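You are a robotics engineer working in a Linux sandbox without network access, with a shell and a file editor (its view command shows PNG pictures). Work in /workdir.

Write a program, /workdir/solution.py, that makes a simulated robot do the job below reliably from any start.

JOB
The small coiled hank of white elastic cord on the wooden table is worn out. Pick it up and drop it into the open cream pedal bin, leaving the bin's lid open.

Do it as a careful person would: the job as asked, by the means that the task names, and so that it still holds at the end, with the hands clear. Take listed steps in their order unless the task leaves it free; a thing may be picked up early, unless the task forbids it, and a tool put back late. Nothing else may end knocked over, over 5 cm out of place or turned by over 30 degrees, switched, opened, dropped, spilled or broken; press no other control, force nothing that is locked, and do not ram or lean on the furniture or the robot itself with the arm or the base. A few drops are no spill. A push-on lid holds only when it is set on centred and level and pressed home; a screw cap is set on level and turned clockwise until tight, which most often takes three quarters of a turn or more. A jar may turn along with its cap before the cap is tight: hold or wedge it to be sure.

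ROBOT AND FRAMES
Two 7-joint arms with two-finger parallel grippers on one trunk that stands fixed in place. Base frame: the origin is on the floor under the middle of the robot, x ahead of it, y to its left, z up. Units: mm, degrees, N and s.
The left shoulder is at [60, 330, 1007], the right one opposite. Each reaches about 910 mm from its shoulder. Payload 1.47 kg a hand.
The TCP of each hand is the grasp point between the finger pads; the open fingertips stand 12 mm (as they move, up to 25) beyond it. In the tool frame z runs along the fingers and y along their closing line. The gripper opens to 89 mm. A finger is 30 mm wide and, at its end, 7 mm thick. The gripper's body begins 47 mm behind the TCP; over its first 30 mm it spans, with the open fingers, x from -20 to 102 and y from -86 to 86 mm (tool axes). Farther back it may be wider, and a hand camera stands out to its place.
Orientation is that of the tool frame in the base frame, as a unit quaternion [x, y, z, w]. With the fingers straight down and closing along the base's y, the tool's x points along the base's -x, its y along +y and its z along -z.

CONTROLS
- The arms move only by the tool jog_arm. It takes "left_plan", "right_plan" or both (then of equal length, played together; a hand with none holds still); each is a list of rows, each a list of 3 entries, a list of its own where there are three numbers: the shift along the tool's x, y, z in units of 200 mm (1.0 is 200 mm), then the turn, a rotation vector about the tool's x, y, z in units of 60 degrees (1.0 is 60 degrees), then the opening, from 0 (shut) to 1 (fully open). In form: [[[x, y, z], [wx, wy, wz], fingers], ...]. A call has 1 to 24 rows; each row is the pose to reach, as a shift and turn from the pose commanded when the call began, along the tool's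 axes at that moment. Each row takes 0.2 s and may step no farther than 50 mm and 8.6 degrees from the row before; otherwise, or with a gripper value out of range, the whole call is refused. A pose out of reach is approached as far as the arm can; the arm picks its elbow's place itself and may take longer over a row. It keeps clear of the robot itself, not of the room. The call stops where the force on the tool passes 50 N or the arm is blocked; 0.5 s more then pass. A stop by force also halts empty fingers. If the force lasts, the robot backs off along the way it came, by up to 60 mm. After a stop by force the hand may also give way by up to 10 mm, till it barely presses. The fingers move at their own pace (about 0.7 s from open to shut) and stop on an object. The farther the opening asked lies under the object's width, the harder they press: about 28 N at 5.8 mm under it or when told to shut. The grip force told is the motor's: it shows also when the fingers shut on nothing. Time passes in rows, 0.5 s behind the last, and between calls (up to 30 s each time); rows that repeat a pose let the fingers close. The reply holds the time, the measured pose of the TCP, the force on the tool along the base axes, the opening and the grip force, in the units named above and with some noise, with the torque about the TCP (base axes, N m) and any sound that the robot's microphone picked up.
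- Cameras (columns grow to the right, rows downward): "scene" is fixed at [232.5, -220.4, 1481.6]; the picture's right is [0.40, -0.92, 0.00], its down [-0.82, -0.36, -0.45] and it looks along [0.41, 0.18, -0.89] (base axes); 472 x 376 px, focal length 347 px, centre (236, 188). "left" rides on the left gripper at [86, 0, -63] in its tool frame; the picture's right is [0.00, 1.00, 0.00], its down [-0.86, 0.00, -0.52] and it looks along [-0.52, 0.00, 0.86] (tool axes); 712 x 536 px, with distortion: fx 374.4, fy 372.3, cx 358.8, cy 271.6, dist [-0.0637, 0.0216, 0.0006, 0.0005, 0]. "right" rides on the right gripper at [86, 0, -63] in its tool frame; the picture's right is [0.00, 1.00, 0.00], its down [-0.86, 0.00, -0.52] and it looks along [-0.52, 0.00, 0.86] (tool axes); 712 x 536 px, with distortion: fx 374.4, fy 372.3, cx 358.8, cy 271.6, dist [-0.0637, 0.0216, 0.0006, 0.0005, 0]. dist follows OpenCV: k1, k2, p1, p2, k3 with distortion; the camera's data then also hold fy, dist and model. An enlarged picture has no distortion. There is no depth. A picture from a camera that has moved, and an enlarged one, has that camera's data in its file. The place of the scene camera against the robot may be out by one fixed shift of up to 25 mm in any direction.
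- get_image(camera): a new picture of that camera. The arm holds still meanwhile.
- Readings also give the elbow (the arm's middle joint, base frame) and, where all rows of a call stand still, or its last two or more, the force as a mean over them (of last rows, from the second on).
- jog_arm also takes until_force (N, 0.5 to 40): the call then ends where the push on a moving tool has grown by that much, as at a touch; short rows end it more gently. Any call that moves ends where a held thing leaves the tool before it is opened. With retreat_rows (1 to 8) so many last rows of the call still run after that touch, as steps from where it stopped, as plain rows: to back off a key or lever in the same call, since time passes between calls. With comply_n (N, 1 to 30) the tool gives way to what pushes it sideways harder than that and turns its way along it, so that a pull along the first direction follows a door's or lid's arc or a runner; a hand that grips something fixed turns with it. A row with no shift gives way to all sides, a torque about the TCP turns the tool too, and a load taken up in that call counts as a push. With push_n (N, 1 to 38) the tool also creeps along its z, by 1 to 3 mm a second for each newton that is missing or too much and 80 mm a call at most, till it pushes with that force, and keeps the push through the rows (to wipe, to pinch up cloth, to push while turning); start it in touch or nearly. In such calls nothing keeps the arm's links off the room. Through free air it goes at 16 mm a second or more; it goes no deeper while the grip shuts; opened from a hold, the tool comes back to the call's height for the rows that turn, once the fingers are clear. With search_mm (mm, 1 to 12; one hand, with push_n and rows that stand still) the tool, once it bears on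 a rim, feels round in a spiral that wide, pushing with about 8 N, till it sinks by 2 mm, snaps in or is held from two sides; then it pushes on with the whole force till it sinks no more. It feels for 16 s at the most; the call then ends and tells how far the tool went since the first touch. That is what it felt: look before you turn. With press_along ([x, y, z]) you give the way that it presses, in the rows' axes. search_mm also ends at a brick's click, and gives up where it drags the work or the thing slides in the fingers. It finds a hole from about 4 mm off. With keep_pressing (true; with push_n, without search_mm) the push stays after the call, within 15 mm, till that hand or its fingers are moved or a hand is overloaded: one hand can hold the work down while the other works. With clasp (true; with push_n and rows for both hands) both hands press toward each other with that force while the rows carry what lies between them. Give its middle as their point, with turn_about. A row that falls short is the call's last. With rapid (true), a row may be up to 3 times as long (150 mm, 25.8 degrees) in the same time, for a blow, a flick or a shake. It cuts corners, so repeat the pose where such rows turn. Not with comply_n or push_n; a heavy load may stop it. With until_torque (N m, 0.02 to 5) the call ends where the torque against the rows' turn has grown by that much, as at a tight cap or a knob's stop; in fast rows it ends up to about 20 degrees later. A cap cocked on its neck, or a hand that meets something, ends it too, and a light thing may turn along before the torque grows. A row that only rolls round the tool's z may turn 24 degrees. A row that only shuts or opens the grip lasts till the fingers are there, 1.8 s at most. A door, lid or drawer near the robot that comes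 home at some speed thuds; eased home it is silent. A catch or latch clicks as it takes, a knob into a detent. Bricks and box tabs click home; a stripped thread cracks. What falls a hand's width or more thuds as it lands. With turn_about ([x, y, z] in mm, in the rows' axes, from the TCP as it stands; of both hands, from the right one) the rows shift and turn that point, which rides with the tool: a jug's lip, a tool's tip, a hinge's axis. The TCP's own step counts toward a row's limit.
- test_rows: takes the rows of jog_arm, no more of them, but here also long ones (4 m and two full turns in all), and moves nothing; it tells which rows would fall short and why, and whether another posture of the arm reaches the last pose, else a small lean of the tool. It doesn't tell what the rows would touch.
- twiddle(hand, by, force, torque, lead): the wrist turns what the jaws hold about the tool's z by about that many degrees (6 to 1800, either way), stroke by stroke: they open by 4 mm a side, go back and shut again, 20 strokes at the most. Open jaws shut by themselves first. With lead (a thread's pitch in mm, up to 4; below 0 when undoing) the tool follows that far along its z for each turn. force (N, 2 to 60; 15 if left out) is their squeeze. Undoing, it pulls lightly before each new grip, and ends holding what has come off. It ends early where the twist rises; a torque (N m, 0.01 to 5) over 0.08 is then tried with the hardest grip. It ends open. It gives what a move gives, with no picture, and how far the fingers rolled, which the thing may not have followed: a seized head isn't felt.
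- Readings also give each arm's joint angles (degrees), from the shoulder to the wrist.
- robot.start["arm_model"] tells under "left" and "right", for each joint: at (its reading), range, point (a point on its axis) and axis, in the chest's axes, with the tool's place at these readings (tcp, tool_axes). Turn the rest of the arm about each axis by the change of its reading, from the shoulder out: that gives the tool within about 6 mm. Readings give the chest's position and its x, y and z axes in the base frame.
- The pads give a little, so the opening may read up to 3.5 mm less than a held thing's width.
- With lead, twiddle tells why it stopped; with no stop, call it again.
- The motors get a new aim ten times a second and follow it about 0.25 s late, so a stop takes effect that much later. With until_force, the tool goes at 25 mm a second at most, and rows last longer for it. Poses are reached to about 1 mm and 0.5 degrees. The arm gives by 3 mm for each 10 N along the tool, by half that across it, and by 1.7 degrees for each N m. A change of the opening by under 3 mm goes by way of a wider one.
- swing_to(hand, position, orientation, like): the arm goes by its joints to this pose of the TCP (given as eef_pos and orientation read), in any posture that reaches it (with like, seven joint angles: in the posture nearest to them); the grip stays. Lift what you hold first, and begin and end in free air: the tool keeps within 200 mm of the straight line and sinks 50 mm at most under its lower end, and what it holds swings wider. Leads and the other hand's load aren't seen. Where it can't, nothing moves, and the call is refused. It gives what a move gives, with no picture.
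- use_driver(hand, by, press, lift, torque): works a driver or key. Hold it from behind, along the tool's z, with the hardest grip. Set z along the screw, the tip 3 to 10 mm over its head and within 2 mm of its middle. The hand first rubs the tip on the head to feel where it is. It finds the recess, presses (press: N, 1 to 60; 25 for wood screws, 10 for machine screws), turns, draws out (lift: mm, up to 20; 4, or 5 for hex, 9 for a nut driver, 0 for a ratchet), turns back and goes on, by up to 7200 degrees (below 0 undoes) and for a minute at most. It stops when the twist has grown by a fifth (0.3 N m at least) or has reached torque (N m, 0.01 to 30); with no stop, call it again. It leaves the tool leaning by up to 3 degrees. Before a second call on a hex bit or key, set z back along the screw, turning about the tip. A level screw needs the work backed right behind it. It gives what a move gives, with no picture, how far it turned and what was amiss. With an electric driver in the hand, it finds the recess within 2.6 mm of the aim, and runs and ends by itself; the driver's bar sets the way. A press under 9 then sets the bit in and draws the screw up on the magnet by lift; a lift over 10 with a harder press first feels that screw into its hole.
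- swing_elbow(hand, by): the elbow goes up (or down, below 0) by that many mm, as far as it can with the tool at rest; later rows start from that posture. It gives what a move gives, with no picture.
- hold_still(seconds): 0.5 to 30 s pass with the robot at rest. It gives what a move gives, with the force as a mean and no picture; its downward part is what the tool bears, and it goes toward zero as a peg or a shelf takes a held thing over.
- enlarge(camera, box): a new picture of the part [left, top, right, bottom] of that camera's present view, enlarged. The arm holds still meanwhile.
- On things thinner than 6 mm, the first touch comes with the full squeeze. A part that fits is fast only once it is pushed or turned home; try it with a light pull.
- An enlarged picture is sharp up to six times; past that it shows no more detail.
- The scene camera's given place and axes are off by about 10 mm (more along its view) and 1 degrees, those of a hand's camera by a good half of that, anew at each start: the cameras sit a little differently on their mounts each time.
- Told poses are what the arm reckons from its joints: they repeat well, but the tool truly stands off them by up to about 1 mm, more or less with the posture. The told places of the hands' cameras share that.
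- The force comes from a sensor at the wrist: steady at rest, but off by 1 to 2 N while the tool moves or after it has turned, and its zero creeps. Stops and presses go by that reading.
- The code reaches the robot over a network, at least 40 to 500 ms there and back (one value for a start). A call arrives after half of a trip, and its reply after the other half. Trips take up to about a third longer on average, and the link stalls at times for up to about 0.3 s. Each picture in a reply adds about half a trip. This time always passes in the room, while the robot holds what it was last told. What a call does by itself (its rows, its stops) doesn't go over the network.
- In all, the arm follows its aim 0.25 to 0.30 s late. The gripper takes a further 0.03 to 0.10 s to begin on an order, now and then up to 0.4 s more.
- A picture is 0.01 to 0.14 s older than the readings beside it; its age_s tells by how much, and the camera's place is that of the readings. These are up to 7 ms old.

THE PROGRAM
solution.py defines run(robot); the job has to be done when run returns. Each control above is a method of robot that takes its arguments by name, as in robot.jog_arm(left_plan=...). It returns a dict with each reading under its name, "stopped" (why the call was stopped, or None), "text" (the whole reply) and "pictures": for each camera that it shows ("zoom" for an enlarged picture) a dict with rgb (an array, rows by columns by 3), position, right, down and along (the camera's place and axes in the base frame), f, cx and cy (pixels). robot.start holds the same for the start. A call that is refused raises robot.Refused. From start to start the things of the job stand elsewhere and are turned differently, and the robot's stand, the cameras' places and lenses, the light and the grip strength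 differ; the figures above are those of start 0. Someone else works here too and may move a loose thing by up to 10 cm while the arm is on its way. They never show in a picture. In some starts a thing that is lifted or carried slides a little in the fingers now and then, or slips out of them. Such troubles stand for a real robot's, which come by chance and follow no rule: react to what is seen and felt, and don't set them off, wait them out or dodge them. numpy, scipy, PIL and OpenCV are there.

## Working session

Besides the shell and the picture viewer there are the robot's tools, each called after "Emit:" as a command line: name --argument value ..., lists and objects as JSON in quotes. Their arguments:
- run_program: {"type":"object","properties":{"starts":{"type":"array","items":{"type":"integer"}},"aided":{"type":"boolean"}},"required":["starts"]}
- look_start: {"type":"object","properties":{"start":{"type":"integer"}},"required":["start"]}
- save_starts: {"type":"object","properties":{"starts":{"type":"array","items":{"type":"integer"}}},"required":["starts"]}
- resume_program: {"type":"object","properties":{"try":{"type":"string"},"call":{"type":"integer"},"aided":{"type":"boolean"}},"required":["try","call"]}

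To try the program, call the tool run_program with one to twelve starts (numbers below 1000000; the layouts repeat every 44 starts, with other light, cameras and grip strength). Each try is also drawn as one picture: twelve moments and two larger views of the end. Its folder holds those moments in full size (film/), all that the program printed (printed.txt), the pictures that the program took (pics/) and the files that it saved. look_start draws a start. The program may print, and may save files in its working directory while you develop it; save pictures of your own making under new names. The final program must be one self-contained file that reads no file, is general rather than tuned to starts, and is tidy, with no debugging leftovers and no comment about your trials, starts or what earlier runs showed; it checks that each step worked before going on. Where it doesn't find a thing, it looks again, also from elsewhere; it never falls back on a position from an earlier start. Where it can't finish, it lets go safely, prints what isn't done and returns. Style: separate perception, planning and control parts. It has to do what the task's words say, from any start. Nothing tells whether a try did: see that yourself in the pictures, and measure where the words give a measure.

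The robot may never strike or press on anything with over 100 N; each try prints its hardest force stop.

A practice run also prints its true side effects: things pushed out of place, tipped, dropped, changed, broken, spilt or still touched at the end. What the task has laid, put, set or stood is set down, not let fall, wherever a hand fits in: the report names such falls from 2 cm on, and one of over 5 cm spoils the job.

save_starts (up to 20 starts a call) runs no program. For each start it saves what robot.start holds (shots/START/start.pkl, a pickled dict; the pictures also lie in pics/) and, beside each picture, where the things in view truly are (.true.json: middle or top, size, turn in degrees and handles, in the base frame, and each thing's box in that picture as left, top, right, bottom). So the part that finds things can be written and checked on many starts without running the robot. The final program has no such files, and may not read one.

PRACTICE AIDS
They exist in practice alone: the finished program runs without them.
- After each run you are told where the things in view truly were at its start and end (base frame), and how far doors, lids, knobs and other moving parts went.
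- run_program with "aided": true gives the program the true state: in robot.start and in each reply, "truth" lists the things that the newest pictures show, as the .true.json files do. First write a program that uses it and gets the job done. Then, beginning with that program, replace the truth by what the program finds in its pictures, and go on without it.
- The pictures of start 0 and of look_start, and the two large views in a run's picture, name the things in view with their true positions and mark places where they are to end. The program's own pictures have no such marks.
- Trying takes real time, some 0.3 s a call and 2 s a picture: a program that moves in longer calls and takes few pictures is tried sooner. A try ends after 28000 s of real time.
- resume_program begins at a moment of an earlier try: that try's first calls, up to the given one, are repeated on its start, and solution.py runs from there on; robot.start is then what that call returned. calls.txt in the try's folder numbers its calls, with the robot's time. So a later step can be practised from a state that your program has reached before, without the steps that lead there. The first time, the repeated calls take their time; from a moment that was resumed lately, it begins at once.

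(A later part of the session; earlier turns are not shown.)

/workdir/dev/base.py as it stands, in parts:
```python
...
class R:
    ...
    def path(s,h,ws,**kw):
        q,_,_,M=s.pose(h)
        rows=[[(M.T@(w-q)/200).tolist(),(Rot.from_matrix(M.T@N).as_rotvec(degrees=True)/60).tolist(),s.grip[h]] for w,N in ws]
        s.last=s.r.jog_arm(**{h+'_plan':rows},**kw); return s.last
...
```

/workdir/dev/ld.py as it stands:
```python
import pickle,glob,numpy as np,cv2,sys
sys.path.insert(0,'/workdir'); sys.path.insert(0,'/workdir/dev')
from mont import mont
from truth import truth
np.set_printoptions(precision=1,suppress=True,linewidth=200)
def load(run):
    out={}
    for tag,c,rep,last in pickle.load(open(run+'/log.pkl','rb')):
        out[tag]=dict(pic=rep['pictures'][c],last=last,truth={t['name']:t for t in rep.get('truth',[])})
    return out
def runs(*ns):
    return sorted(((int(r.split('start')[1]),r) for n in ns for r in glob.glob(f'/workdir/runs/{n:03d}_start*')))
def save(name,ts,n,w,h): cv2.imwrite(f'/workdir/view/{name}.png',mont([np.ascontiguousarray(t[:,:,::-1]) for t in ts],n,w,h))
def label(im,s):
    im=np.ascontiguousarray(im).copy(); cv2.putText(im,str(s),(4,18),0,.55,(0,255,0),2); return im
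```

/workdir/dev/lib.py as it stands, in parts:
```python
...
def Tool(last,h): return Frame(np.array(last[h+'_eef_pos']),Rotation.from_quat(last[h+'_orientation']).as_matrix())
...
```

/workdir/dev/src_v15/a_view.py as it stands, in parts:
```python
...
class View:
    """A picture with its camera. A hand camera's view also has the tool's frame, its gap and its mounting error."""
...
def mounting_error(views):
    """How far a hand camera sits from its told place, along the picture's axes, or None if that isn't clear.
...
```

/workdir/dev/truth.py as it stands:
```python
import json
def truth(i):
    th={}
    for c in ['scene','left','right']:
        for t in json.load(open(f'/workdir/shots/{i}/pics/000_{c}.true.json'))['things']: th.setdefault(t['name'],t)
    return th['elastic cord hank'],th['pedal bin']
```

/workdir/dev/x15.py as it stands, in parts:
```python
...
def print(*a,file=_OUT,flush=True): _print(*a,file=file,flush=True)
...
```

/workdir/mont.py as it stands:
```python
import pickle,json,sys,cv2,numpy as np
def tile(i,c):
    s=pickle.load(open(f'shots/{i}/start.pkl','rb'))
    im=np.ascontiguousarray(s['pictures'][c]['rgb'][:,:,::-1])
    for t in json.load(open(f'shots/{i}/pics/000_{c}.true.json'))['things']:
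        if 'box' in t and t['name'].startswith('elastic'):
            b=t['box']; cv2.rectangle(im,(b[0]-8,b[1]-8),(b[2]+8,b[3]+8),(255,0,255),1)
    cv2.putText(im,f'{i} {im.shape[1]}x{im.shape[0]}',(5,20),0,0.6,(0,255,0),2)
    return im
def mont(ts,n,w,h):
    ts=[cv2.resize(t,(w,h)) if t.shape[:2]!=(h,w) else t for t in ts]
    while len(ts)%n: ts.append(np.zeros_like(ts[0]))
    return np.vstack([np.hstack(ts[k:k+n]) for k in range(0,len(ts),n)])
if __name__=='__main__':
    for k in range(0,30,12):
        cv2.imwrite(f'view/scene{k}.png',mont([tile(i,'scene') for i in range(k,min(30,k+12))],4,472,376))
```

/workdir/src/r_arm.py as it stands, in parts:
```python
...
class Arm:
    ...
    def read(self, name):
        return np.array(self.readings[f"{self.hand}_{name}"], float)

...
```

```bash
cd /workdir && cat src/r_arm.py; ls runs/077_start279 runs/077_start279/pics | head -60; cat build.sh
```

```text
# ------------------------------------------------------------------------------------------------- control

FIRM_GRIP = 6.0  # N
GRIP_STIFFNESS = 3.3  # N for each mm that the asked gap lies under the hank's width
SLACK_GRIP = 1.0
GRAZING_FORCE = 0.6
FLAT_GRIP_GAP = HANK_THICKNESS / 2  # asked of pads that hold the hank by its flat sides
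SETTLING_TIME = 1.2
MOST_ROWS = 24  # of one call
ROW_LENGTH = 47.0


class Halt(Exception):
    """The job can't go on; the message says why."""


def enlarged(robot, camera, view, points):
    """A view of the part of a camera's present view that shows these points, at most six times enlarged."""
    pixels = view.project(points).reshape(-1, 2)
    half = view.size / 2 * np.clip((np.ptp(pixels, axis=0) / view.size).max(), 1 / 6, 1)
    middle = np.clip((pixels.min(0) + pixels.max(0)) / 2, half, view.size - half)
    reply = robot.enlarge(camera=camera, box=[int(edge) for edge in (*(middle - half), *(middle + half))])
    return View(reply["pictures"]["zoom"], view.tool, view.gap, view.shift)


def jog(robot, ways, **options):
    """Take each of these arms through its frames in one call, and tell whether all arrived."""
    try:
        readings = robot.jog_arm(**{f"{arm.hand}_plan": arm.rows(frames) for arm, frames in ways.items()}, **options)
    except robot.Refused:
        return False
    return all([arm.arrived(readings, frames[-1]) for arm, frames in ways.items()])


def follow_together(robot, ways, stride=ROW_LENGTH, **options):
    """Take each of these arms through its poses so that all end at the same time, and tell whether they arrived."""
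    steps = in_step(*([arm.aim, *(pose.frame for pose in paced([arm.pose, *poses], stride))]
                      for arm, poses in ways.items()))
    calls = [slice(max(end - MOST_ROWS, 1), end) for end in reversed(range(len(steps[0]), 1, -MOST_ROWS))]
    return all(jog(robot, {arm: frames[call] for arm, frames in zip(ways, steps)}, **options) for call in calls)


class Arm:
    """One arm with its gripper and camera."""

    def __init__(self, robot, hand):
        self.robot, self.hand, self.readings = robot, hand, robot.start
        self.aim, self.asked_gap = self.frame, OPEN_GAP
        camera = View(robot.start["pictures"][hand]).frame
        self.tool_in_camera = camera.inverse.then(self.frame)
        self.camera_shift, self.finger_views = np.zeros(3), []

    def read(self, name):
        return np.array(self.readings[f"{self.hand}_{name}"], float)

    @property
    def frame(self):
        return Frame(self.read("eef_pos"), Rotation.from_quat(self.read("orientation")).as_matrix())

    @property
    def pose(self):
        """The pose that the arm aims at; for a hand that points down, the last joint tells the turn of its heading."""
        (upward, across, along), tip = self.aim.axes.T, self.aim.carry((0, 0, TIP_SHUT))
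        rough = bearing(SHOULDERS[self.hand], self.aim.origin)
        if along[2] > -0.2:
            roll = np.degrees(np.arctan2(-across[2], upward[2]))
            return Pose(tip, rough + wrap(bearing(0, along) - rough), np.degrees(np.arccos(-along[2])), roll)
        rough += SIDES[self.hand] * self.read("joint angles")[6]
        heading = rough + wrap(bearing(0, across) + 90 - rough)
        return Pose(tip, heading, np.degrees(np.arctan2(along @ level(heading), -along[2])))

    def arrived(self, readings, aim):
        """Take in the outcome of a move and tell whether it reached its aim."""
        self.readings = readings
        arrived = not readings["stopped"] and np.linalg.norm(self.frame.origin - aim.origin) < 10
        self.aim = aim if arrived else self.frame
        return arrived

    def rows(self, frames):
        steps = [self.aim.inverse.then(frame) for frame in frames]
        return [[(step.origin / 200).tolist(), (Rotation.from_matrix(step.axes).as_rotvec(degrees=True) / 60).tolist(),
                 self.asked_gap / FULL_GAP] for step in steps]

    def _jog(self, frames):
        return jog(self.robot, {self: frames})

    def settle(self):
        """Let the arm come to rest; later moves are reckoned from where it really is."""
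        self.readings = self.robot.hold_still(seconds=SETTLING_TIME)
        self.aim = self.frame

    def follow(self, poses, **options):
        """Move through the poses and tell whether the last one was reached."""
        return follow_together(self.robot, {self: poses}, **options)

    def go_on(self, poses, **options):
        """Move through those of the poses that are still to come."""
        return self.follow(split_way(poses, self.pose)[1], **options)

    def go_back(self, poses):
        """Move back through those of the poses that were passed."""
        return self.follow(split_way(poses, self.pose)[0])

    def swing(self, pose):
        """Go through free air to the pose, in an elbow-up posture; small changes can also be made row by row."""
        frame = pose.frame
        try:
            readings = self.robot.swing_to(hand=self.hand, position=frame.origin.tolist(),
                                           orientation=Rotation.from_matrix(frame.axes).as_quat().tolist(),
                                           like=posture(self.hand, pose).tolist())
        except self.robot.Refused:
            return not pose.roll and self.follow([pose])
        return self.arrived(readings, frame)

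    def rise(self, terrain=None):
        """Go up to where the hand is clear of everything; an arm that falls short untouched ends by its joints."""
        if self.pose.tip[2] > LOOK_HEIGHT - 20:
            return
        way = plan_rise(self.hand, self.pose, terrain)
        if not self.follow(way) and (self.readings["stopped"] or not self.swing(way[-1])):
            raise Halt(f"the {self.hand} hand can't get clear")

    def park(self, terrain=None):
        """Take the hand out of the other one's way and out of the scene camera's view."""
        parked = parking_pose(self.hand)
        if np.linalg.norm(self.pose.tip - parked.tip) > 20:
            self.rise(terrain)
            if not self.swing(parked):
                raise Halt(f"the {self.hand} hand can't be parked")
        if self.asked_gap != OPEN_GAP:
            self.set_gap(OPEN_GAP)

    def touch_down(self, depth=CARRY_HEIGHT + 24):
        """Sink gently by this much at most; return the height of the ground that is felt, or None."""
        self.follow([self.pose.raised(-depth)], stride=3.0, until_force=3)
        if not self.readings["stopped"]:
            return None
        return self.frame.carry((-FINGER_WIDTH / 2, 0, tip_beyond(self.read("finger_gap"))))[2]

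    def set_gap(self, gap):
        self.asked_gap = float(gap)
        self._jog([self.aim] * 3)

    def _graze(self, free):
        """Sink in small steps until the fingertips barely touch; `free` is the upward force that is read in the air."""
        for step, most in ((-0.4, 16), (0.3, 6)):
            for _ in range(most):
                if (self.read("force")[2] - free > GRAZING_FORCE) == (step < 0):
                    break
                self._jog([self.pose.raised(step).frame] * 3)

    def pinch(self, pose, width):
        """From a pose just off the ground, seat something about this wide between the pads and grip it firmly."""
        self.follow([pose])
        self.settle()
        self.follow([pose])
        self.set_gap(width + 10)
        free, gap = self.read("force")[2], width - 1.5
        self._graze(free)
        for _ in range(16):
            self.set_gap(gap + 4)  # small steps would be lost in the gripper's play
            self.set_gap(gap)
            force = self.read("grip_force")
            if self.read("force")[2] - free > 4 * GRAZING_FORCE:
                self.follow([self.pose.raised(0.4)])
            elif force > FIRM_GRIP:
                return True
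            gap += np.clip((force - FIRM_GRIP - 1) / GRIP_STIFFNESS, -1.2, 0)
            if self.read("finger_gap") < np.clip(width - 5, 15.5, 21):
                break
        return False

    def let_go(self):
        """Open the fingers; a level hand first rolls, so that what lies on its lower pad falls."""
        if self.pose.roll and self.holds():
            self.follow([tipped(self.pose)])
        self.set_gap(OPEN_GAP)

    def set_down(self):
        """Leave what the hand still holds on the table below it; it ends where it was, with open fingers."""
        above = self.pose
        if self.holds() and not above.roll:
            self.touch_down(2 * SEAT_HEIGHT)
        self.let_go()
        self.follow([above])

    def holds(self):
        """Whether something is between the pads; a slack grip is read a second time."""
        if self.read("grip_force") < SLACK_GRIP:
            self._jog([self.aim] * 2)
        return self.read("grip_force") >= SLACK_GRIP

    def look(self, at_rest=True):
        """A picture from the hand's camera, whose place is corrected by the opened fingers that it shows."""
        if at_rest:
            self.settle()
        view = View(self.robot.get_image(camera=self.hand)["pictures"][self.hand], gap=self.read("finger_gap"))
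        view.tool = view.frame.then(self.tool_in_camera)
        if abs(view.gap - OPEN_GAP) < 1:
            self.finger_views = self.finger_views[-2:] + [view]
            shift = mounting_error(self.finger_views)
            self.camera_shift = self.camera_shift if shift is None else shift
        view.shift = self.camera_shift
        return view


runs/077_start279:
calls.txt
film
film.png
log.pkl
pics
plans.pkl
printed.txt
solution.py
trace.txt

runs/077_start279/pics:
000_left.json
000_left.png
000_right.json
000_right.png
000_scene.json
000_scene.png
009_scene.json
009_scene.png
012_right.json
012_right.png
016_right.json
016_right.png
020_right.json
020_right.png
023_right.json
023_right.png
026_right.json
026_right.png
027_zoom.json
027_zoom.png
029_scene.json
029_scene.png
030_zoom.json
030_zoom.png
033_left.json
033_left.png
037_left.json
037_left.png
041_left.json
041_left.png
044_left.json
044_left.png
048_left.json
048_left.png
057_left.json
057_left.png
090_scene.json
090_scene.png
102_scene.json
102_scene.png
105_right.json
105_right.png
108_right.json
108_right.png
112_right.json
112_right.png
115_right.json
115_right.png
#!/bin/sh
cd /workdir
cat src/*.py > solution.py
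[ "$1" = dbg ] && cat dev/dbg.py >> solution.py
[ -n "$2" ] && cat "$2" >> solution.py
python -m py_compile solution.py && rm -rf __pycache__ && wc -l solution.py
```

```bash
cd /workdir && cut -c1-230 runs/077_start279/trace.txt | head -150; cat dev/lib.py; cat dev/dbg.py
```

```text
#1 t1.5 jog_arm left n3 [453.7, 93.3, 1000.4] ask 55.0 gap 54.8 gf 0.0 F [0.0, 0.0, 0.2] el [  90.  310. 1302.] q [  26   -3    5  115    0   68 -149]  
  #2 t2.9 jog_arm left n3 [453.2, 93.4, 1099.9] ask 55.0 gap 54.8 gf 0.1 F [0.1, -0.5, -0.1] el [  88.  311. 1303.] q [  26   -4    5   99    0   84 -149]  
follow(left, [Pose([ 453.7   93.1 1075. ] -180 -0)]) -> True
#3 t4.4 jog_arm right n3 [393.6, -243.0, 1042.6] ask 55.0 gap 54.8 gf 0.0 F [0.1, 0.0, 0.0] el [  49. -493. 1256.] q [  74  -40  -43  128  -26   84 -139]  
  #4 t5.6 jog_arm right n2 [393.7, -242.1, 1101.0] ask 55.0 gap 54.8 gf 0.0 F [0.1, 0.1, 0.3] el [  52. -482. 1263.] q [  74  -38  -40  118  -24   92 -141]  
follow(right, [Pose([ 393.7 -242.9 1075. ] 180 -0)]) -> True
find_bin() ...
    #5 t9.5 swing_to left n0 [329.8, 600.1, 1100.2] ask 0.0 gap 54.8 gf 0.1 F [0.3, -0.4, -0.6] el [  28.  303. 1302.] q [-43 -18  -2 114  -1  85   0]  
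  swing(left, Pose([ 330.  600. 1075.] 45 0)) -> True
    #6 t13.2 swing_to right n0 [330.1, -600.3, 1100.3] ask 0.0 gap 54.8 gf 0.0 F [0.8, -0.5, -0.4] el [  28. -302. 1302.] q [-43 -18  -1 114   0  85   0]  
  swing(right, Pose([ 330. -600. 1075.] -45 0)) -> True
  #7 get_image {'camera': 'scene'} 
  bin_mouths([650.   0.   0.], 800.0, 0.3) -> [[ 534. -356.  345.]]
  survey(right, [ 534. -356.  345.]) ...
      #8 t15.6 swing_to right n0 [473.2, -322.7, 1096.7] ask 0.0 gap 54.8 gf 0.0 F [0.2, -0.9, -0.2] el [ -66. -332. 1277.] q [  1 -35   1 138  -3  47   7]  
    swing(right, Pose([ 485.7 -323.3 1075. ] -3 30)) -> True
    #9 t17.5 hold_still right n0 [473.3, -322.7, 1096.9] ask 0.0 gap 54.8 gf 0.1 F [0.2, -0.7, -0.1] el [ -66. -332. 1277.] q [  1 -35   1 138  -3  47   7]  
    #10 get_image {'camera': 'right'} 
      #11 t19.3 jog_arm right n2 [469.2, -382.7, 1097.2] ask 55.0 gap 54.8 gf 0.1 F [0.3, -0.7, -0.2] el [ -69. -337. 1275.] q [  0 -36  -7 139  -3  47  -2]  
    follow(right, [Pose([ 482.4 -383.2 1075. ] -3 30)]) -> True
    #12 t21.2 hold_still right n0 [469.2, -382.5, 1097.2] ask 0.0 gap 54.8 gf 0.0 F [0.2, -0.6, -0.1] el [ -69. -337. 1275.] q [  0 -36  -7 139  -3  47  -2]  
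    #13 get_image {'camera': 'right'} 
  survey -> [, arr(184247, 3)]
  bin_mouths([ 534. -356.  345.], 400, 0.5) -> [[ 522. -404.  345.]]
  confirm_bin([ 522. -404.  345.], arr(184247, 3)) -> Bin([ 522. -404.  345.] None)
  survey(right, [ 522. -404.  345.]) ...
      #14 t23.5 swing_to right n0 [464.3, -364.0, 1097.2] ask 0.0 gap 54.8 gf 0.1 F [0.3, -1.0, 0.0] el [ -74. -320. 1273.] q [ -4 -37   0 140  -3  48   7]  
    swing(right, Pose([ 477.4 -366.5 1075. ] -9 30)) -> True
    #15 t25.4 hold_still right n0 [464.5, -364.2, 1097.0] ask 0.0 gap 54.8 gf 0.1 F [0.5, -1.0, -0.1] el [ -73. -320. 1273.] q [ -4 -37   0 140  -3  48   7]  
    #16 get_image {'camera': 'right'} 
      #17 t27.3 jog_arm right n2 [455.4, -424.2, 1097.5] ask 55.0 gap 54.8 gf 0.0 F [0.2, -1.1, -0.1] el [ -75. -324. 1272.] q [ -5 -37  -7 139  -4  48  -2]  
    follow(right, [Pose([ 467.9 -425.7 1075. ] -9 30)]) -> True
    #18 t29.2 hold_still right n0 [455.4, -424.1, 1097.5] ask 0.0 gap 54.8 gf 0.1 F [0.2, -0.9, -0.3] el [ -75. -324. 1272.] q [ -5 -37  -7 140  -4  48  -2]  
    #19 get_image {'camera': 'right'} 
  survey -> [, arr(182137, 3)]
  #20 t32.1 hold_still right n0 [455.4, -424.1, 1097.4] ask 0.0 gap 54.8 gf 0.0 F [0.4, -1.0, -0.2] el [ -75. -324. 1272.] q [ -5 -37  -7 140  -4  48  -2]  
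  #21 get_image {'camera': 'right'} 
  #22 enlarge {'camera': 'right', 'box': [287, 211, 408, 302]} 
find_bin -> None
look_for_hank() ...
    #23 t34.8 swing_to right n0 [330.0, -600.6, 1099.9] ask 0.0 gap 54.8 gf 0.1 F [0.8, -0.8, -0.1] el [  28. -302. 1302.] q [-44 -18  -1 114   0  84   0]  
  swing(right, Pose([ 330. -600. 1075.] -45 0)) -> True
  #24 get_image {'camera': 'scene'} 
  #25 enlarge {'camera': 'scene', 'box': [321, 131, 400, 193]} 
  find_hank([444. 306. 750.], 40) -> Hank([447.  302.4 750. ] yaw 4 side 1 sc 0.83)
  survey(left, [447.  302.4 750. ]) ...
      #26 t37.7 swing_to left n0 [388.5, 336.8, 1096.8] ask 0.0 gap 54.8 gf 0.1 F [1.0, -0.1, -0.7] el [-147.  322. 1221.] q [ -2 -54  -1 148   3  56  -8]  
    swing(left, Pose([ 401.3  335.7 1075. ] -4 30)) -> True
    #27 t39.6 hold_still left n0 [388.6, 336.9, 1096.9] ask 0.0 gap 54.8 gf 0.0 F [0.7, -0.2, -0.6] el [-147.  323. 1221.] q [ -2 -54  -1 148   3  56  -8]  
    #28 get_image {'camera': 'left'} 
      #29 t41.4 jog_arm left n2 [384.1, 275.8, 1097.2] ask 55.0 gap 54.8 gf 0.1 F [0.8, -0.1, -1.1] el [-150.  324. 1218.] q [  0 -55   8 148   6  56   0]  
    follow(left, [Pose([ 397.   275.9 1075. ] -4 30)]) -> True
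    #30 t43.3 hold_still left n0 [384.2, 276.3, 1096.9] ask 0.0 gap 54.8 gf 0.0 F [0.9, -0.3, -0.8] el [-150.  324. 1218.] q [  0 -55   7 148   6  56   0]  
    #31 get_image {'camera': 'left'} 
  survey -> [, arr(267367, 3)]
  find_hank([447.  302.4 750. ], 400) -> Hank([452.5 266.6 750. ] yaw 0 side 1 sc 0.84)
  find_hank([452.5 266.6 753.9], 60) -> Hank([452.2 266.5 753.9] yaw 2 side 1 sc 0.84)
  table_level(arr(267367, 3), Hank([452.2 266.5 753.9] yaw 2 side 1 sc 0.84)) -> 748.1
  survey(left, [387.7 145.1 722.7]) ...
      #32 t46.3 swing_to left n0 [360.2, 195.4, 1096.5] ask 0.0 gap 54.8 gf 0.0 F [1.1, 0.1, -0.6] el [-131.  410. 1221.] q [ 23 -54   0 148   4  56  -8]  
    swing(left, Pose([ 370.9  189.  1075. ] -29 30)) -> True
    #33 t48.3 hold_still left n0 [360.2, 195.6, 1096.7] ask 0.0 gap 54.8 gf 0.0 F [1.1, 0.2, -0.5] el [-131.  410. 1221.] q [ 23 -54   0 148   4  56  -8]  
    #34 get_image {'camera': 'left'} 
      #35 t50.1 jog_arm left n2 [329.7, 142.0, 1097.4] ask 55.0 gap 54.8 gf 0.0 F [0.9, -0.1, -1.0] el [-134.  411. 1218.] q [ 25 -55   8 148   7  56   0]  
    follow(left, [Pose([ 341.4  136.8 1075. ] -29 30)]) -> True
    #36 t52.0 hold_still left n0 [329.9, 142.4, 1097.2] ask 0.0 gap 54.8 gf 0.1 F [1.1, -0.3, -0.6] el [-134.  411. 1218.] q [ 25 -55   8 148   7  56   0]  
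    #37 get_image {'camera': 'left'} 
  survey -> [, arr(239345, 3)]
look_for_hank -> Hank([452.2 266.5 753.9] yaw 2 side 1 sc 0.84)
plan_job(Hank([452.2 266.5 753.9] yaw 2 side 1 sc 0.84), left, [], [], 0) -> Plan(left>right cost 0.55 n 20 Pose([452.2 266.5 780.4] -24 0)..Pose([479.7 241.7 829.4] 72 -30)) STANDBY Pose([479.6  72.9 862.5] 69 90 r90) TRAY Pose([
reach_for(left, Hank([452.2 266.5 753.9] yaw 2 side 1 sc 0.84), Pose([452.2 266.5 780.4] -24 0)) ...
  plan_travel(left, Pose([ 341.   136.2 1075.2] -29 30), Pose([455.2 266.  796.9] -24 0)) -> [10: ..Pose([455.2 266.  796.9] -24 0)]
    #38 t77.4 jog_arm left n10 [455.3, 266.3, 822.3] ask 55.0 gap 54.8 gf 0.0 F [0.5, -0.5, 0.0] el [ 118.  320. 1299.] q [ 18   1  -9 142   1  36 -15]  
  follow(left, [10: ..Pose([455.2 266.  796.9] -24 0)]) -> True
  #39 t79.4 hold_still left n0 [454.0, 265.9, 822.0] ask 0.0 gap 54.8 gf 0.0 F [0.3, -0.5, -0.5] el [ 117.  320. 1299.] q [ 18   1  -9 142   1  36 -15]  
  #40 get_image {'camera': 'left'} 
  find_hank([452.2 266.5 753.9], 40) -> Hank([453.1 265.8 753.9] yaw 0 side 1 sc 0.81)
reach_for -> Hank([453.1 265.8 753.9] yaw 0 side 1 sc 0.81)
stand_by(right, Handover(entry=Pose(tip=array([ 479.6,   72.9, 1075. ]), heading=np.float64(69.42857142857143), tilt=np.float64(90.0), roll=np.float64(90.0)), approach=[Pose(tip=array([479.6,  72.9, 862.5]), heading=np.float64(69.
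  #41 t81.9 jog_arm right n3 [330.1, -600.1, 1100.6] ask 88.9 gap 88.8 gf 0.0 F [0.9, -0.9, -0.4] el [  28. -302. 1302.] q [-44 -18  -1 114   0  85   0]  
    #42 t85.4 swing_to right n0 [470.9, 49.4, 1075.0] ask 0.0 gap 88.8 gf 0.0 F [0.3, -0.5, 0.0] el [  78. -324. 1304.] q [ 37  -7  -7 138 129  54 -55]  
  swing(right, Pose([ 479.6   72.9 1075. ] 69 90 r90)) -> True
    #43 t87.8 jog_arm right n8 [470.2, 49.3, 862.0] ask 88.9 gap 88.8 gf 0.0 F [0.4, -0.6, -0.2] el [ 210. -231. 1244.] q [ 36  27 -10 138 138  82 -77]  
  follow(right, [Pose([479.6  72.9 862.5] 69 90 r90)]) -> True
stand_by -> True
pick_up(left, Hank([453.1 265.8 753.9] yaw 0 side 1 sc 0.81), Pose([452.2 266.5 780.4] -24 0), 30.0) ...
    #44 t88.8 jog_arm left n1 [456.8, 264.9, 821.6] ask 55.0 gap 54.8 gf 0.0 F [0.0, -0.7, -0.5] el [ 120.  319. 1298.] q [ 18   2  -9 142   1  36 -15]  
  follow(left, [Pose([456.8 264.9 796.9] -24 0)]) -> True
      #45 t93.4 jog_arm left n24 [457.1, 264.8, 772.5] ask 55.0 gap 54.8 gf 0.0 F [-0.3, 0.4, 1.0] el [ 157.  307. 1287.] q [ 18  10  -8 143   3  28 -17] stopped in row 19 (left hand): the force on the tool changed by as muc 
    follow(left, [Pose([456.8 264.9 727.9] -24 0)]) -> False
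  touch_down(left) -> 750.2
  #46 t95.4 hold_still left n0 [457.3, 264.8, 772.5] ask 0.0 gap 54.8 gf 0.0 F [-0.1, 0.2, 0.7] el [ 157.  307. 1287.] q [ 18  10  -8 143   3  28 -17]  
  #47 get_image {'camera': 'left'} 
  find_hank([453.1 265.8 753.7], 40) -> Hank([453.2 265.2 753.7] yaw 0 side 1 sc 0.68)
      #48 t97.2 jog_arm left n1 [456.6, 263.8, 776.9] ask 55.0 gap 54.8 gf 0.1 F [0.0, 0.3, 0.0] el [ 153.  307. 1289.] q [ 18   9  -8 143   2  28 -16]  
    follow(left, [Pose([456.9 264.3 751.7] -24 0)]) -> True
    #49 t99.2 hold_still left n0 [456.7, 263.9, 776.8] ask 0.0 gap 54.8 gf 0.1 F [0.0, 0.2, -0.2] el [ 154.  307. 1289.] q [ 18   9  -8 143   2  28 -16]  
      #50 t100.2 jog_arm left n1 [457.1, 265.0, 776.5] ask 55.0 gap 54.8 gf 0.0 F [-0.1, 0.5, -0.2] el [ 154.  308. 1289.] q [ 18   9  -8 143   3  28 -17]  
    follow(left, [Pose([456.9 264.3 751.7] -24 0)]) -> True
    #51 t102.0 jog_arm left n3 [457.2, 264.9, 777.7] ask 35.2 gap 34.8 gf 0.0 F [0.0, 0.2, -0.1] el [ 153.  308. 1289.] q [ 18   9  -8 143   3  28 -17]  
    #52 t103.4 jog_arm left n3 [457.2, 265.0, 776.5] ask 35.2 gap 34.8 gf 0.1 F [0.0, 0.2, 0.3] el [ 154.  308. 1289.] q [ 18   9  -8 143   3  28 -17]  
    #53 t104.8 jog_arm left n3 [457.2, 265.0, 776.6] ask 35.2 gap 34.8 gf 0.0 F [0.0, 0.1, -0.1] el [ 154.  308. 1289.] q [ 18   9  -8 143   3  28 -17]  
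    #54 t106.1 jog_arm left n3 [457.2, 265.0, 776.6] ask 35.2 gap 34.8 gf 0.0 F [0.1, 0.4, 0.0] el [ 154.  308. 1289.] q [ 18   9  -8 143   3  28 -17]  
    #55 t107.5 jog_arm left n3 [457.1, 265.0, 775.6] ask 35.2 gap 34.8 gf 0.1 F [-0.2, 0.1, 0.1] el [ 155.  308. 1288.] q [ 18   9  -8 143   3  28 -17]  
    #56 t109.0 jog_arm left n3 [457.1, 265.0, 775.6] ask 35.2 gap 34.8 gf 0.0 F [0.1, 0.0, -0.1] el [ 155.  308. 1288.] q [ 18   9  -8 143   3  28 -17]  
    #57 t110.4 jog_arm left n3 [457.1, 264.9, 774.9] ask 35.2 gap 34.8 gf 0.2 F [0.4, 0.0, 0.8] el [ 155.  307. 1288.] q [ 18   9  -8 143   3  28 -17]  
    #58 t111.8 jog_arm left n3 [457.0, 264.9, 774.9] ask 35.2 gap 34.8 gf 0.0 F [0.1, 0.1, 0.3] el [ 155.  307. 1288.] q [ 18   9  -8 143   3  28 -17]  
    #59 t113.3 jog_arm left n3 [457.0, 264.2, 775.5] ask 27.7 gap 28.1 gf 0.0 F [0.1, 0.0, 0.2] el [ 155.  307. 1288.] q [ 18   9  -8 143   3  28 -17]  
    #60 t115.1 jog_arm left n3 [457.1, 264.4, 775.6] ask 23.7 gap 25.2 gf 4.7 F [-0.1, 0.0, 0.1] el [ 155.  307. 1288.] q [ 18   9  -8 143   3  28 -17]  
    #61 t116.5 jog_arm left n3 [457.2, 264.4, 775.6] ask 27.0 gap 27.2 gf 0.1 F [0.0, 0.0, 0.1] el [ 155.  307. 1288.] q [ 18   9  -8 143   3  28 -17]  
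    #62 t118.1 jog_arm left n3 [457.2, 264.4, 775.6] ask 23.0 gap 25.2 gf 6.9 F [0.0, 0.1, -0.1] el [ 155.  307. 1288.] q [ 18   9  -8 143   3  28 -17]  
  pinch(left, Pose([456.9 264.3 751.7] -24 0), 25.2) -> True
    #63 t119.1 jog_arm left n1 [457.2, 264.2, 807.2] ask 23.0 gap 25.2 gf 7.5 F [-0.1, 0.3, 0.1] el [ 130.  315. 1296.] q [ 18   4  -8 142   1  34 -16]  
  follow(left, [Pose([456.9 264.3 781.7] -24 0)]) -> True
  holds(left) -> True
pick_up -> True
hand_over(left, right, Plan(left>right cost 0.55 n 20 Pose([452.2 266.5 780.4] -24 0)..Pose([479.7 241.7 829.4] 72 -30)) STANDBY Pose([479.6  72.9 862.5] 69 90 r90) TRAY Pose([489.6 269.6 862.5] 72 90 r90) END Pose([ 522.  -404.  
  #64 t123.7 jog_arm left n19 [483.9, 254.0, 851.5] ask 23.0 gap 25.2 gf 7.2 F [0.0, 0.2, 0.5] el [ 165.  322. 1285.] q [ 11  11 -14 126  35  61  47]   || right [481.0, 245.9, 862.7] F [0.4, -0.5, -0.1] q [ 48  42  -1 107 152  63 
  holds(left) -> True
  #65 t125.3 jog_arm left n3 [483.8, 253.9, 851.3] ask 35.2 gap 34.8 gf 0.1 F [-0.2, 0.1, 0.3] el [ 165.  322. 1285.] q [ 11  11 -14 126  35  61  47]  
    #66 t126.3 jog_arm left n1 [486.5, 262.6, 866.8] ask 35.2 gap 34.8 gf 0.0 F [-0.2, 0.4, 0.6] el [ 160.  325. 1287.] q [ 10  10 -15 124  34  64  47]  
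  follow(left, [Pose([482.5 250.2 845. ] 72 -30)]) -> True
    #67 t128.0 jog_arm right n5 [459.7, 178.8, 863.3] ask 88.9 gap 88.8 gf 0.0 F [0.5, -0.5, 0.2] el [ 211. -187. 1220.] q [ 44  34  -2 122 149  71 -78]  
  follow(right, [Pose([468.  203.  862.5] 72 90 r90)]) -> True
  #68 t130.0 jog_arm right n3 [459.7, 178.7, 862.7] ask 3.5 gap 6.0 gf 24.7 F [0.5, -0.7, -0.2] el [ 211. -187. 1219.] q [ 44  34  -2 122 149  71 -78]  
    #69 t131.4 jog_arm left n3 [484.2, 253.9, 976.6] ask 35.2 gap 34.8 gf 0.0 F [-0.4, 0.1, 0.0] el [ 113.  334. 1300.] q [ 11   0 -15 117  28  77  58]  
  follow(left, [Pose([479.7 241.7 954.4] 72 -30)]) -> True
  plan_travel(left, Pose([479.7 241.7 954.4] 72 -30), Pose([ 430.8  252.  1075. ] -12 30)) -> [14: ..Pose([ 430.8  252.  1075. ] -12 30)]
    #70 t135.1 jog_arm left n14 [418.8, 255.2, 1097.1] ask 35.2 gap 34.8 gf 0.0 F [0.6, 0.5, -0.9] el [ -93.  422. 1245.] q [ 28 -47 -12 144 -14  52  11]  
  follow(left, [14: ..Pose([ 430.8  252.  1075. ] -12 30)]) -> True
    #71 t137.7 swing_to left n0 [329.5, 600.3, 1099.9] ask 0.0 gap 34.8 gf 0.1 F [0.2, 0.3, -0.2] el [  28.  301. 1302.] q [-44 -18  -1 114   0  85   0]  
  swing(left, Pose([ 330.  600. 1075.] 45 0)) -> True
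  #72 t139.4 jog_arm left n3 [329.7, 600.0, 1099.9] ask 55.0 gap 54.8 gf 0.1 F [0.2, 0.1, -0.3] el [  28.  301. 1302.] q [-44 -18  -1 114   0  85   0]  
  holds(right) -> True
hand_over -> True
deliver(right, [27: ..Pose([ 522.  -404.   487.5] 60 90 r90)]) ...
  bin_is_in_place() ...
    #73 get_image {'camera': 'scene'} 
    bin_mouths([ 522. -404.  345.], 150, 0.5) -> [[ 534. -356.  345.]]
    bin_mouths([ 522. -404.  345.], 150, 0.5) -> [[ 534. -356.  345.]]
  bin_is_in_place -> True
    #74 t145.0 jog_arm right n22 [497.9, -296.1, 862.3] ask 3.5 gap 6.0 gf 24.2 F [0.8, -0.4, -0.2] el [ 260. -342. 1227.] q [  5  34 -36 136  97 108 -74]  
    #75 t149.8 jog_arm right n24 [518.2, -429.1, 598.0] ask 3.5 gap 6.0 gf 25.0 F [11.4, -2.0, 0.7] el [ 337. -438. 1000.] q [-16  82 -28  92 101 108 -79] stopped in row 20 (right hand): the force on the tool passed its limit ['st
  follow(right, [23: ..Pose([ 522.  -404.   487.5] 60 90 r90)]) -> False
  holds(right) -> True
    #76 t155.3 jog_arm right n24 [481.6, 231.3, 916.7] ask 3.5 gap 6.0 gf 25.3 F [0.5, -0.8, 0.0] el [ 205. -181. 1220.] q [ 46  34   0 112 152  63 -76]  ['stops so far: 1, the hardest at 69 N']
  follow(right, [23: ..Pose([489.6 269.6 862.5] 72 90 r90)]) -> False
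    holds(right) -> True
      holds(right) -> True
        #77 t158.4 jog_arm right n11 [482.1, 231.3, 916.8] ask 3.5 gap 6.0 gf 24.7 F [0.7, -0.3, -0.2] el [ 232. -206. 1216.] q [ 32  36  15 111 148  59   0]  ['stops so far: 1, the hardest at 69 N']
from ld import *
import time
for f in sorted(glob.glob('/workdir/src/[0a-q]*.py')): exec(compile(open(f).read(),f,'exec'))
def Tool(last,h): return Frame(np.array(last[h+'_eef_pos']),Rotation.from_quat(last[h+'_orientation']).as_matrix())
def V(d,h=None,shift=(0,0,0)): return View(d['pic'],Tool(d['last'],h) if h else None,d['last'][h+'_finger_gap'] if h else 55,shift)
HK='elastic cord hank'
def draw(T,plan=None,hank=None,s=3):
    c=cv2.applyColorMap(np.interp(T.top,[0,700,740,770,1000],[0,70,100,180,255]).astype(np.uint8),cv2.COLORMAP_TURBO)[:,:,::-1].copy()
    c[T.table&~T.bare]=c[T.table&~T.bare]*.6
    c=cv2.resize(c,None,fx=s,fy=s,interpolation=cv2.INTER_NEAREST)
    px=lambda p:(int((p[1]-T.CORNER[1]+5)/10*s),int((p[0]-T.CORNER[0]+5)/10*s))
    if plan:
        for p in plan.poses: cv2.line(c,px(p.tip),px(p.tip+level(p.heading)*(15+p.tilt*2)),(255,255,255),1); cv2.circle(c,px(p.tip),2,(255,0,0),-1)
    return np.ascontiguousarray(c[::-1,::-1][20*s:-10*s,15*s:-30*s])


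# ======================= DEBUG (not part of the final program)
import pickle, time
np.set_printoptions(precision=1, suppress=True, linewidth=200)
_LOG=[]; _TR=open('trace.txt','w')
def _t(*a): print(*a,file=_TR,flush=True)
def _short(v):
    if isinstance(v,Hank): return f'Hank({v.centre} yaw {wrap(v.yaw):.0f} side {v.side} sc {v.score:.2f})'
    if isinstance(v,Pose): return f'Pose({v.tip} {v.heading:.0f} {v.tilt:.0f}'+(f' r{v.roll:.0f})' if v.roll else ')')
    if isinstance(v,Plan): return f'Plan({v.hand}>{v.next_hand} cost {v.cost:.2f} n {len(v.poses)} {_short(v.poses[0])}..{_short(v.poses[-1])})'+(f' STANDBY {_short(v.handover.approach[0])} TRAY {_short(v.handover.carry[0])} END {_short(v.handover.carry[-1])}' if v.handover else '')
    if isinstance(v,Bin): return f'Bin({v.centre} {v.lid_side})'
    if isinstance(v,Arm): return v.hand
    if isinstance(v,(list,tuple)): return '['+', '.join(_short(x) for x in v)+']' if len(v)<4 else f'[{len(v)}: ..{_short(v[-1])}]'
    if isinstance(v,np.ndarray): return str(v) if v.size<8 else f'arr{v.shape}'
    if isinstance(v,(float,np.floating)): return f'{v:.1f}'
    if isinstance(v,(View,Terrain,Job)): return ''
    return str(v)
_D=[0]
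def _trace(f,name,pre=False,keep=False):
    def g(*a,**k):
        s=f"{'  '*_D[0]}{name}({', '.join(x for x in map(_short,a) if x)})"
        if pre: _t(s+' ...')
        _D[0]+=1
        try: r=f(*a,**k)
        finally: _D[0]-=1
        _t((f"{'  '*_D[0]}{name}" if pre else s)+' -> '+_short(r))
        if keep: _LOG.append((name,[x.__dict__ if isinstance(x,(Hank,Terrain)) else None for x in a][0:1],None))
        return r
    return g
for _n in ['find_hank','confirm_bin','bin_mouths','plan_job','plan_travel','table_level','band_shows_in','cord_has_come_into']: globals()[_n]=_trace(globals()[_n],_n)
for _n in ['survey','find_bin','look_for_hank','reach_for','stand_by','pick_up','nudge','relay','hand_over','deliver','bin_is_in_place','shows_in_bin']: setattr(Job,_n,_trace(getattr(Job,_n),_n,True))
for _n in ['follow','swing','touch_down','pinch','holds','let_go','set_down']: setattr(Arm,_n,_trace(getattr(Arm,_n),_n))
class _Spy:
    def __init__(s,r): s.r=r; s.start=r.start; s.Refused=r.Refused; s.n=0; s.last={k:v for k,v in r.start.items() if k!='pictures'}
    def __getattr__(s,name):
        def call(**k):
            s.n+=1
            try: L=getattr(s.r,name)(**k)
            except s.r.Refused as e: _t('  '*_D[0]+f'#{s.n} {name} REFUSED {e}'); raise
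            if name in('get_image','enlarge'):
                _LOG.append((s.n,name,k,L,s.last)); _t('  '*_D[0]+f"#{s.n} {name} {k} "+' '.join(f"T[{t['name'][:3]} {t.get('centre')} {t.get('yaw')}]" for t in L.get('truth',[]) if t['name'][:3] in('ela','ped')))
            else:
                s.last={a:b for a,b in L.items() if a!='pictures'}
                h=s.h=k.get('hand') or ([a[:-5] for a in sorted(k) if a.endswith('_plan')]+[s.__dict__.get('h','left')])[0]
                ex=[l for l in L['text'].split('\n') if not l.startswith(('left_','right_','chest','time_s')) and 'joints allow' not in l]
                _t('  '*_D[0]+f"#{s.n} t{L['time_s']} {name} {h} n{len(k.get(h+'_plan',[]))} {L[h+'_eef_pos']} ask {k[h+'_plan'][-1][2]*88.9 if h+'_plan' in k else 0:.1f} gap {L[h+'_finger_gap']} gf {L[h+'_grip_force']} F {L[h+'_force']} el {np.round(L[h+'_elbow'])} q {np.round(L[h+'_joint angles']).astype(int)} {(L['stopped'] or '')[:70]} {[e for e in ex if not e.startswith('stopped')] or ''}"+(f" || right {L['right_eef_pos']} F {L['right_force']} q {np.round(L['right_joint angles']).astype(int)}" if 'left_plan' in k and 'right_plan' in k else ''))
            return L
        return call
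_run=run
def run(robot):
    try: _run(_Spy(robot))
    finally: pickle.dump(_LOG,open('log.pkl','wb'))
_PL=[]; _pj=plan_job
def plan_job(hank,terrain,*a):
    p=_pj(hank,terrain,*a)
    _PL.append(dict(hank=dict(hank.__dict__),terrain={k:v for k,v in terrain.__dict__.items() if k not in('bin','_sphere_floors')},bin=dict(terrain.bin.__dict__),args=[a[0]],poses=p and [dict(q.__dict__) for q in p.poses]))
    pickle.dump(_PL,open('plans.pkl','wb')); return p
```

```bash
cd /workdir && python -c "
from PIL import Image
ims=[Image.open(p) for p in ['runs/077_start279/pics/016_right.png','runs/077_start279/pics/009_scene.png']]
import glob
a=sorted(glob.glob('runs/077_start286/pics/*_right.png'));print(a)
a=sorted(glob.glob('runs/074_start184/pics/*_right.png'));print(a)
W=Image.new('RGB',(712*2,536*2))
W.paste(ims[0],(0,0));W.paste(ims[1],(712,0))
W.paste(Image.open(sorted(glob.glob('runs/077_start286/pics/*_right.png'))[2]),(0,536))
W.paste(Image.open(sorted(glob.glob('runs/074_start184/pics/*_right.png'))[2]),(712,536))
W.save('dev/view/lid.png')"
```

```text
['runs/077_start286/pics/000_right.png', 'runs/077_start286/pics/012_right.png', 'runs/077_start286/pics/016_right.png', 'runs/077_start286/pics/020_right.png', 'runs/077_start286/pics/023_right.png', 'runs/077_start286/pics/026_right.png', 'runs/077_start286/pics/124_right.png', 'runs/077_start286/pics/128_right.png', 'runs/077_start286/pics/130_right.png']
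['runs/074_start184/pics/000_right.png', 'runs/074_start184/pics/012_right.png', 'runs/074_start184/pics/016_right.png', 'runs/074_start184/pics/020_right.png', 'runs/074_start184/pics/023_right.png', 'runs/074_start184/pics/026_right.png', 'runs/074_start184/pics/158_right.png', 'runs/074_start184/pics/162_right.png', 'runs/074_start184/pics/164_right.png']Traceback (most recent call last):
  File "<string>", line 11, in <module>
    W.save('dev/view/lid.png')
    ~~~~~~^^^^^^^^^^^^^^^^^^^^
    fp = builtins.open(filename, "w+b")
FileNotFoundError: [Errno 2] No such file or directory: 'dev/view/lid.png'
```

```bash
cd /workdir && ls; cat dev/ld.py; python -c "
from PIL import Image
ims=[Image.open(p) for p in ['runs/077_start279/pics/016_right.png','runs/077_start279/pics/009_scene.png']]
import glob
W=Image.new('RGB',(712*2,536*2))
W.paste(ims[0],(0,0));W.paste(ims[1],(712,0))
W.paste(Image.open(sorted(glob.glob('runs/077_start286/pics/*_right.png'))[2]),(0,536))
W.paste(Image.open(sorted(glob.glob('runs/074_start184/pics/*_right.png'))[2]),(712,536))
W.save('view/lid.png')"
```

```text
build.sh
dev
kin.py
mont.py
pics
runs
shots
solution.py
src
start0
summ.py
view
import pickle,glob,numpy as np,cv2,sys
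sys.path.insert(0,'/workdir'); sys.path.insert(0,'/workdir/dev')
from mont import mont
from truth import truth
np.set_printoptions(precision=1,suppress=True,linewidth=200)
def load(run):
    out={}
    for tag,c,rep,last in pickle.load(open(run+'/log.pkl','rb')):
        out[tag]=dict(pic=rep['pictures'][c],last=last,truth={t['name']:t for t in rep.get('truth',[])})
    return out
def runs(*ns):
    return sorted(((int(r.split('start')[1]),r) for n in ns for r in glob.glob(f'/workdir/runs/{n:03d}_start*')))
def save(name,ts,n,w,h): cv2.imwrite(f'/workdir/view/{name}.png',mont([np.ascontiguousarray(t[:,:,::-1]) for t in ts],n,w,h))
def label(im,s):
    im=np.ascontiguousarray(im).copy(); cv2.putText(im,str(s),(4,18),0,.55,(0,255,0),2); return im
```

View /workdir/view/lid.png

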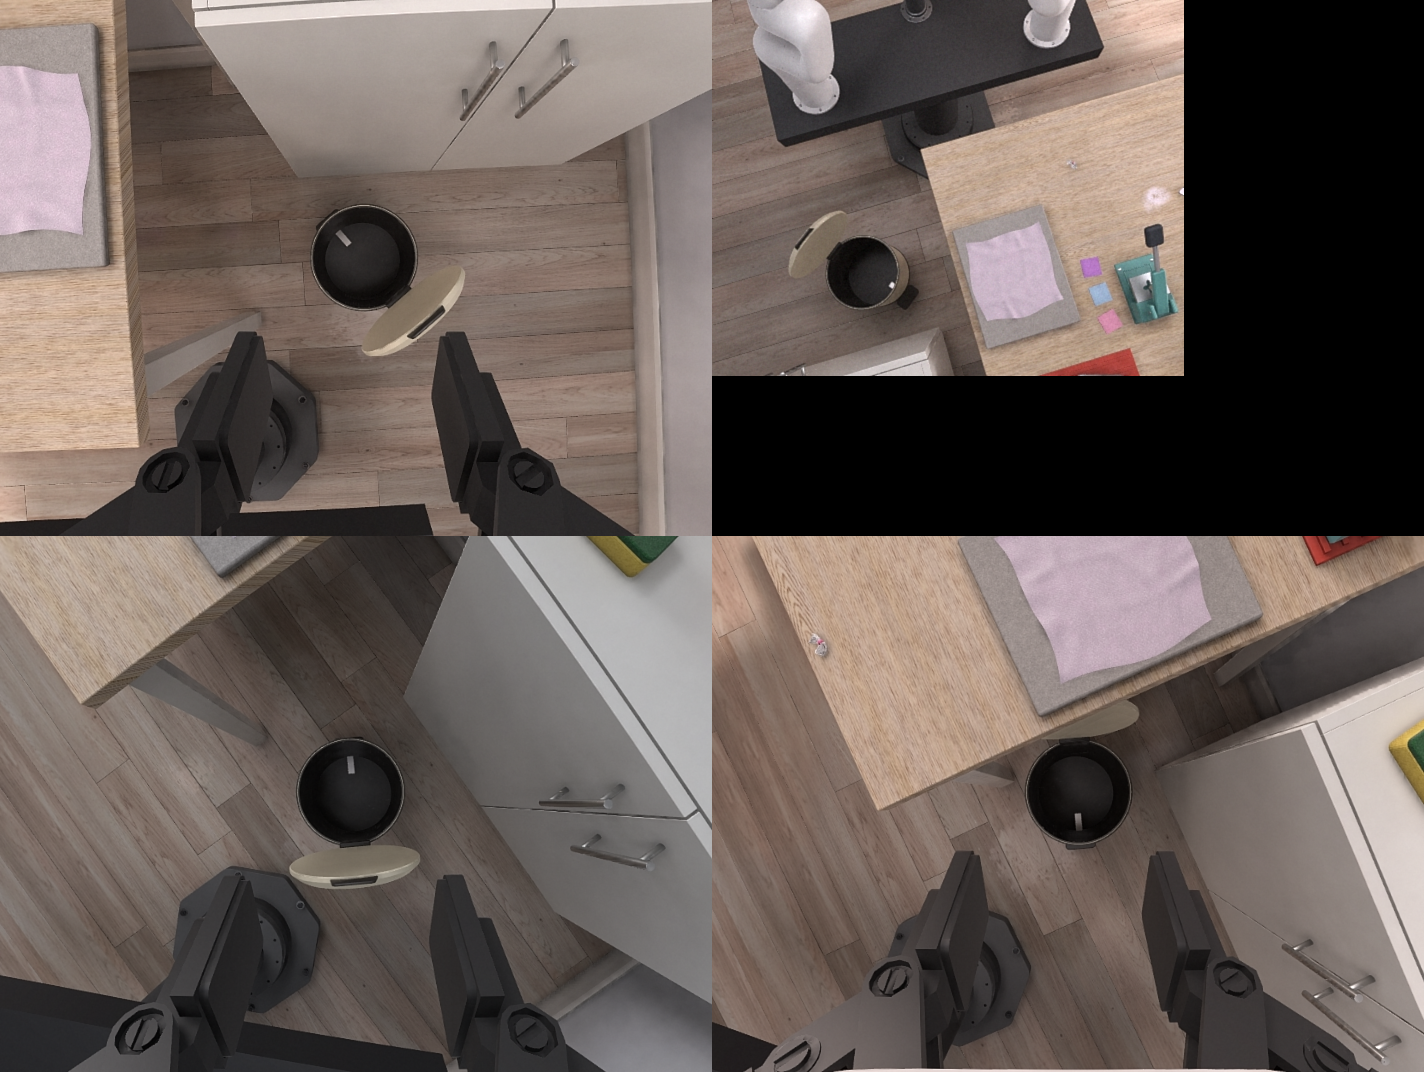

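```bash
cd /workdir/dev && cat truth.py; cat ../runs/077_start279/printed.txt | tail -20; ls ../runs | sed 's/_start.*//' | uniq -c | tail -30; ls ../shots | head -60 | tr '\n' ' '
```

```text
import json
def truth(i):
    th={}
    for c in ['scene','left','right']:
        for t in json.load(open(f'/workdir/shots/{i}/pics/000_{c}.true.json'))['things']: th.setdefault(t['name'],t)
    return th['elastic cord hank'],th['pedal bin']
Done: the hank lies in the bin.
      4 048
      2 049
      3 050
      2 051
      2 052
     12 053
      3 054
     12 055
     12 056
     12 057
     12 058
      3 059
      6 060
      6 061
      1 062
     12 063
     12 064
      1 065
      1 066
      1 067
      1 068
      1 069
      2 070
      6 071
      4 072
     12 073
     12 074
     12 075
     12 076
     12 077
0 1 10 11 12 13 14 15 16 17 18 19 2 20 21 22 23 24 25 26 27 28 29 3 4 5 6 7 8 9 
```

```bash
cd /workdir/dev && cat > t85.py <<'EOF'
from lib import *
import re,os
D=[]
for n,r in runs(53,55,56,57,58,60,61,63,64,71,73,74,75,76,77):
    if not os.path.exists(r+'/log.pkl') or not os.path.exists(r+'/trace.txt'): continue
    tr=open(r+'/trace.txt').read()
    m=re.search(r'confirm_bin\(\[\s*([-\d.]+)\s+([-\d.]+)\s+([-\d.]+)\].*-> Bin\(.*\] (\S+)\)',tr)
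    if not m: continue
    c=np.array([float(x) for x in m.groups()[:3]]); side=m.group(4)
    try: L=pickle.load(open(r+'/log.pkl','rb'))
    except Exception as e: print(r,e); continue
    L=[l for l in L if len(l)==5]
    hv=[l for l in L if l[1]=='get_image' and l[2]['camera']!='scene']
    if len(hv)<2: continue
    vs=[]
    for l in hv[:2]:
        h=l[2]['camera']; v=View(l[3]['pictures'][h],Tool(l[4],h),l[4][h+'_finger_gap']); vs.append(v)
    sh=mounting_error(vs)
    sh=np.zeros(3) if sh is None else sh
    for v in vs: v.shift=sh
    z=next((l for l in L if l[1]=='enlarge' and l[2]['camera']!='scene'),None)
    zv=None
    if z:
        h=z[2]['camera']; zv=View(z[3]['pictures']['zoom'],Tool(z[4],h),55,sh)
    sc=next(l for l in L if l[1]=='get_image' and l[2]['camera']=='scene')
    t=truth(n%44)[1]
    D.append(dict(n=n,r=r,c=c,side=side,views=[v.__dict__ for v in vs],zoom=zv and zv.__dict__,scene=View(sc[3]['pictures']['scene']).__dict__,true=(t['yaw']+90)%360))
    print(r[-12:],n%44,c,side,round((t['yaw']+90)%360),zv is not None)
import copy
def strip(d):
    if d is None: return None
    d=dict(d); d['frame']=d['frame'].__dict__; d['tool']=d['tool'] and d['tool'].__dict__; return d
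for d in D: d['views']=[strip(v) for v in d['views']]; d['zoom']=strip(d['zoom']); d['scene']=strip(d['scene'])
pickle.dump(D,open('/tmp/lid.pkl','wb')); print(len(D))
EOF
time python t85.py > /tmp/t85.txt; tail -3 /tmp/t85.txt; python - <<'EOF'
import re
n=0;bad=0
for l in open('/tmp/t85.txt'):
    m=re.match(r'(\S+) (\d+) \[.*\] (\S+) (\d+) (\w+)',l)
    if not m: continue
    n+=1
    if m.group(3)=='None' or abs((float(m.group(3))-float(m.group(4))+180)%360-180)>9: print(l.strip()); bad+=1
print(n,bad)
EOF
```

```text
s/055_start8 8 [ 686. -164.  345.] None 25 True
s/055_start9 9 [ 570. -216.  345.] 114.0 112 True
/055_start11 11 [ 518. -364.  345.] 222.0 224 True
s/055_start8 8 [ 686. -164.  345.] None 25 True
10 1Traceback (most recent call last):
  File "/workdir/dev/t85.py", line 25, in <module>
    sc=next(l for l in L if l[1]=='get_image' and l[2]['camera']=='scene')
StopIteration

real	0m3.775s
user	0m2.020s
sys	0m0.702s
```

```bash
cd /workdir/dev && sed -i "s/    sc=next(l for l in L if l\[1\]=='get_image' and l\[2\]\['camera'\]=='scene')/    sc=next((l for l in L if l[1]=='get_image' and l[2]['camera']=='scene'),None)\n    if sc is None: continue/" t85.py && time python t85.py > /tmp/t85.txt; tail -3 /tmp/t85.txt; python - <<'EOF'
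import re
n=0;bad=0
for l in open('/tmp/t85.txt'):
    m=re.match(r'(\S+) (\d+) \[.*\] (\S+) (\d+) (\w+)',l)
    if not m: continue
    n+=1
    if m.group(3)=='None' or abs((float(m.group(3))-float(m.group(4))+180)%360-180)>9: print(l.strip()); bad+=1
print(n,bad)
EOF
```

```text
076_start289 25 [442.  96. 345.] 129.0 128 True
077_start293 29 [ 422. -208.  345.] 87.0 87 True
150
s/055_start8 8 [ 686. -164.  345.] None 25 True
057_start113 25 [446. 100. 345.] None 128 True
058_start140 8 [ 682. -152.  345.] None 25 True
064_start157 25 [450.  88. 345.] None 128 True
064_start184 8 [ 682. -156.  345.] None 25 True
074_start184 8 [ 682. -156.  345.] None 25 True
077_start279 15 [ 522. -404.  345.] None 218 True
077_start286 22 [ 514. -264.  345.] None 195 True
150 8
real	0m34.150s
user	0m21.874s
sys	0m6.710s
```

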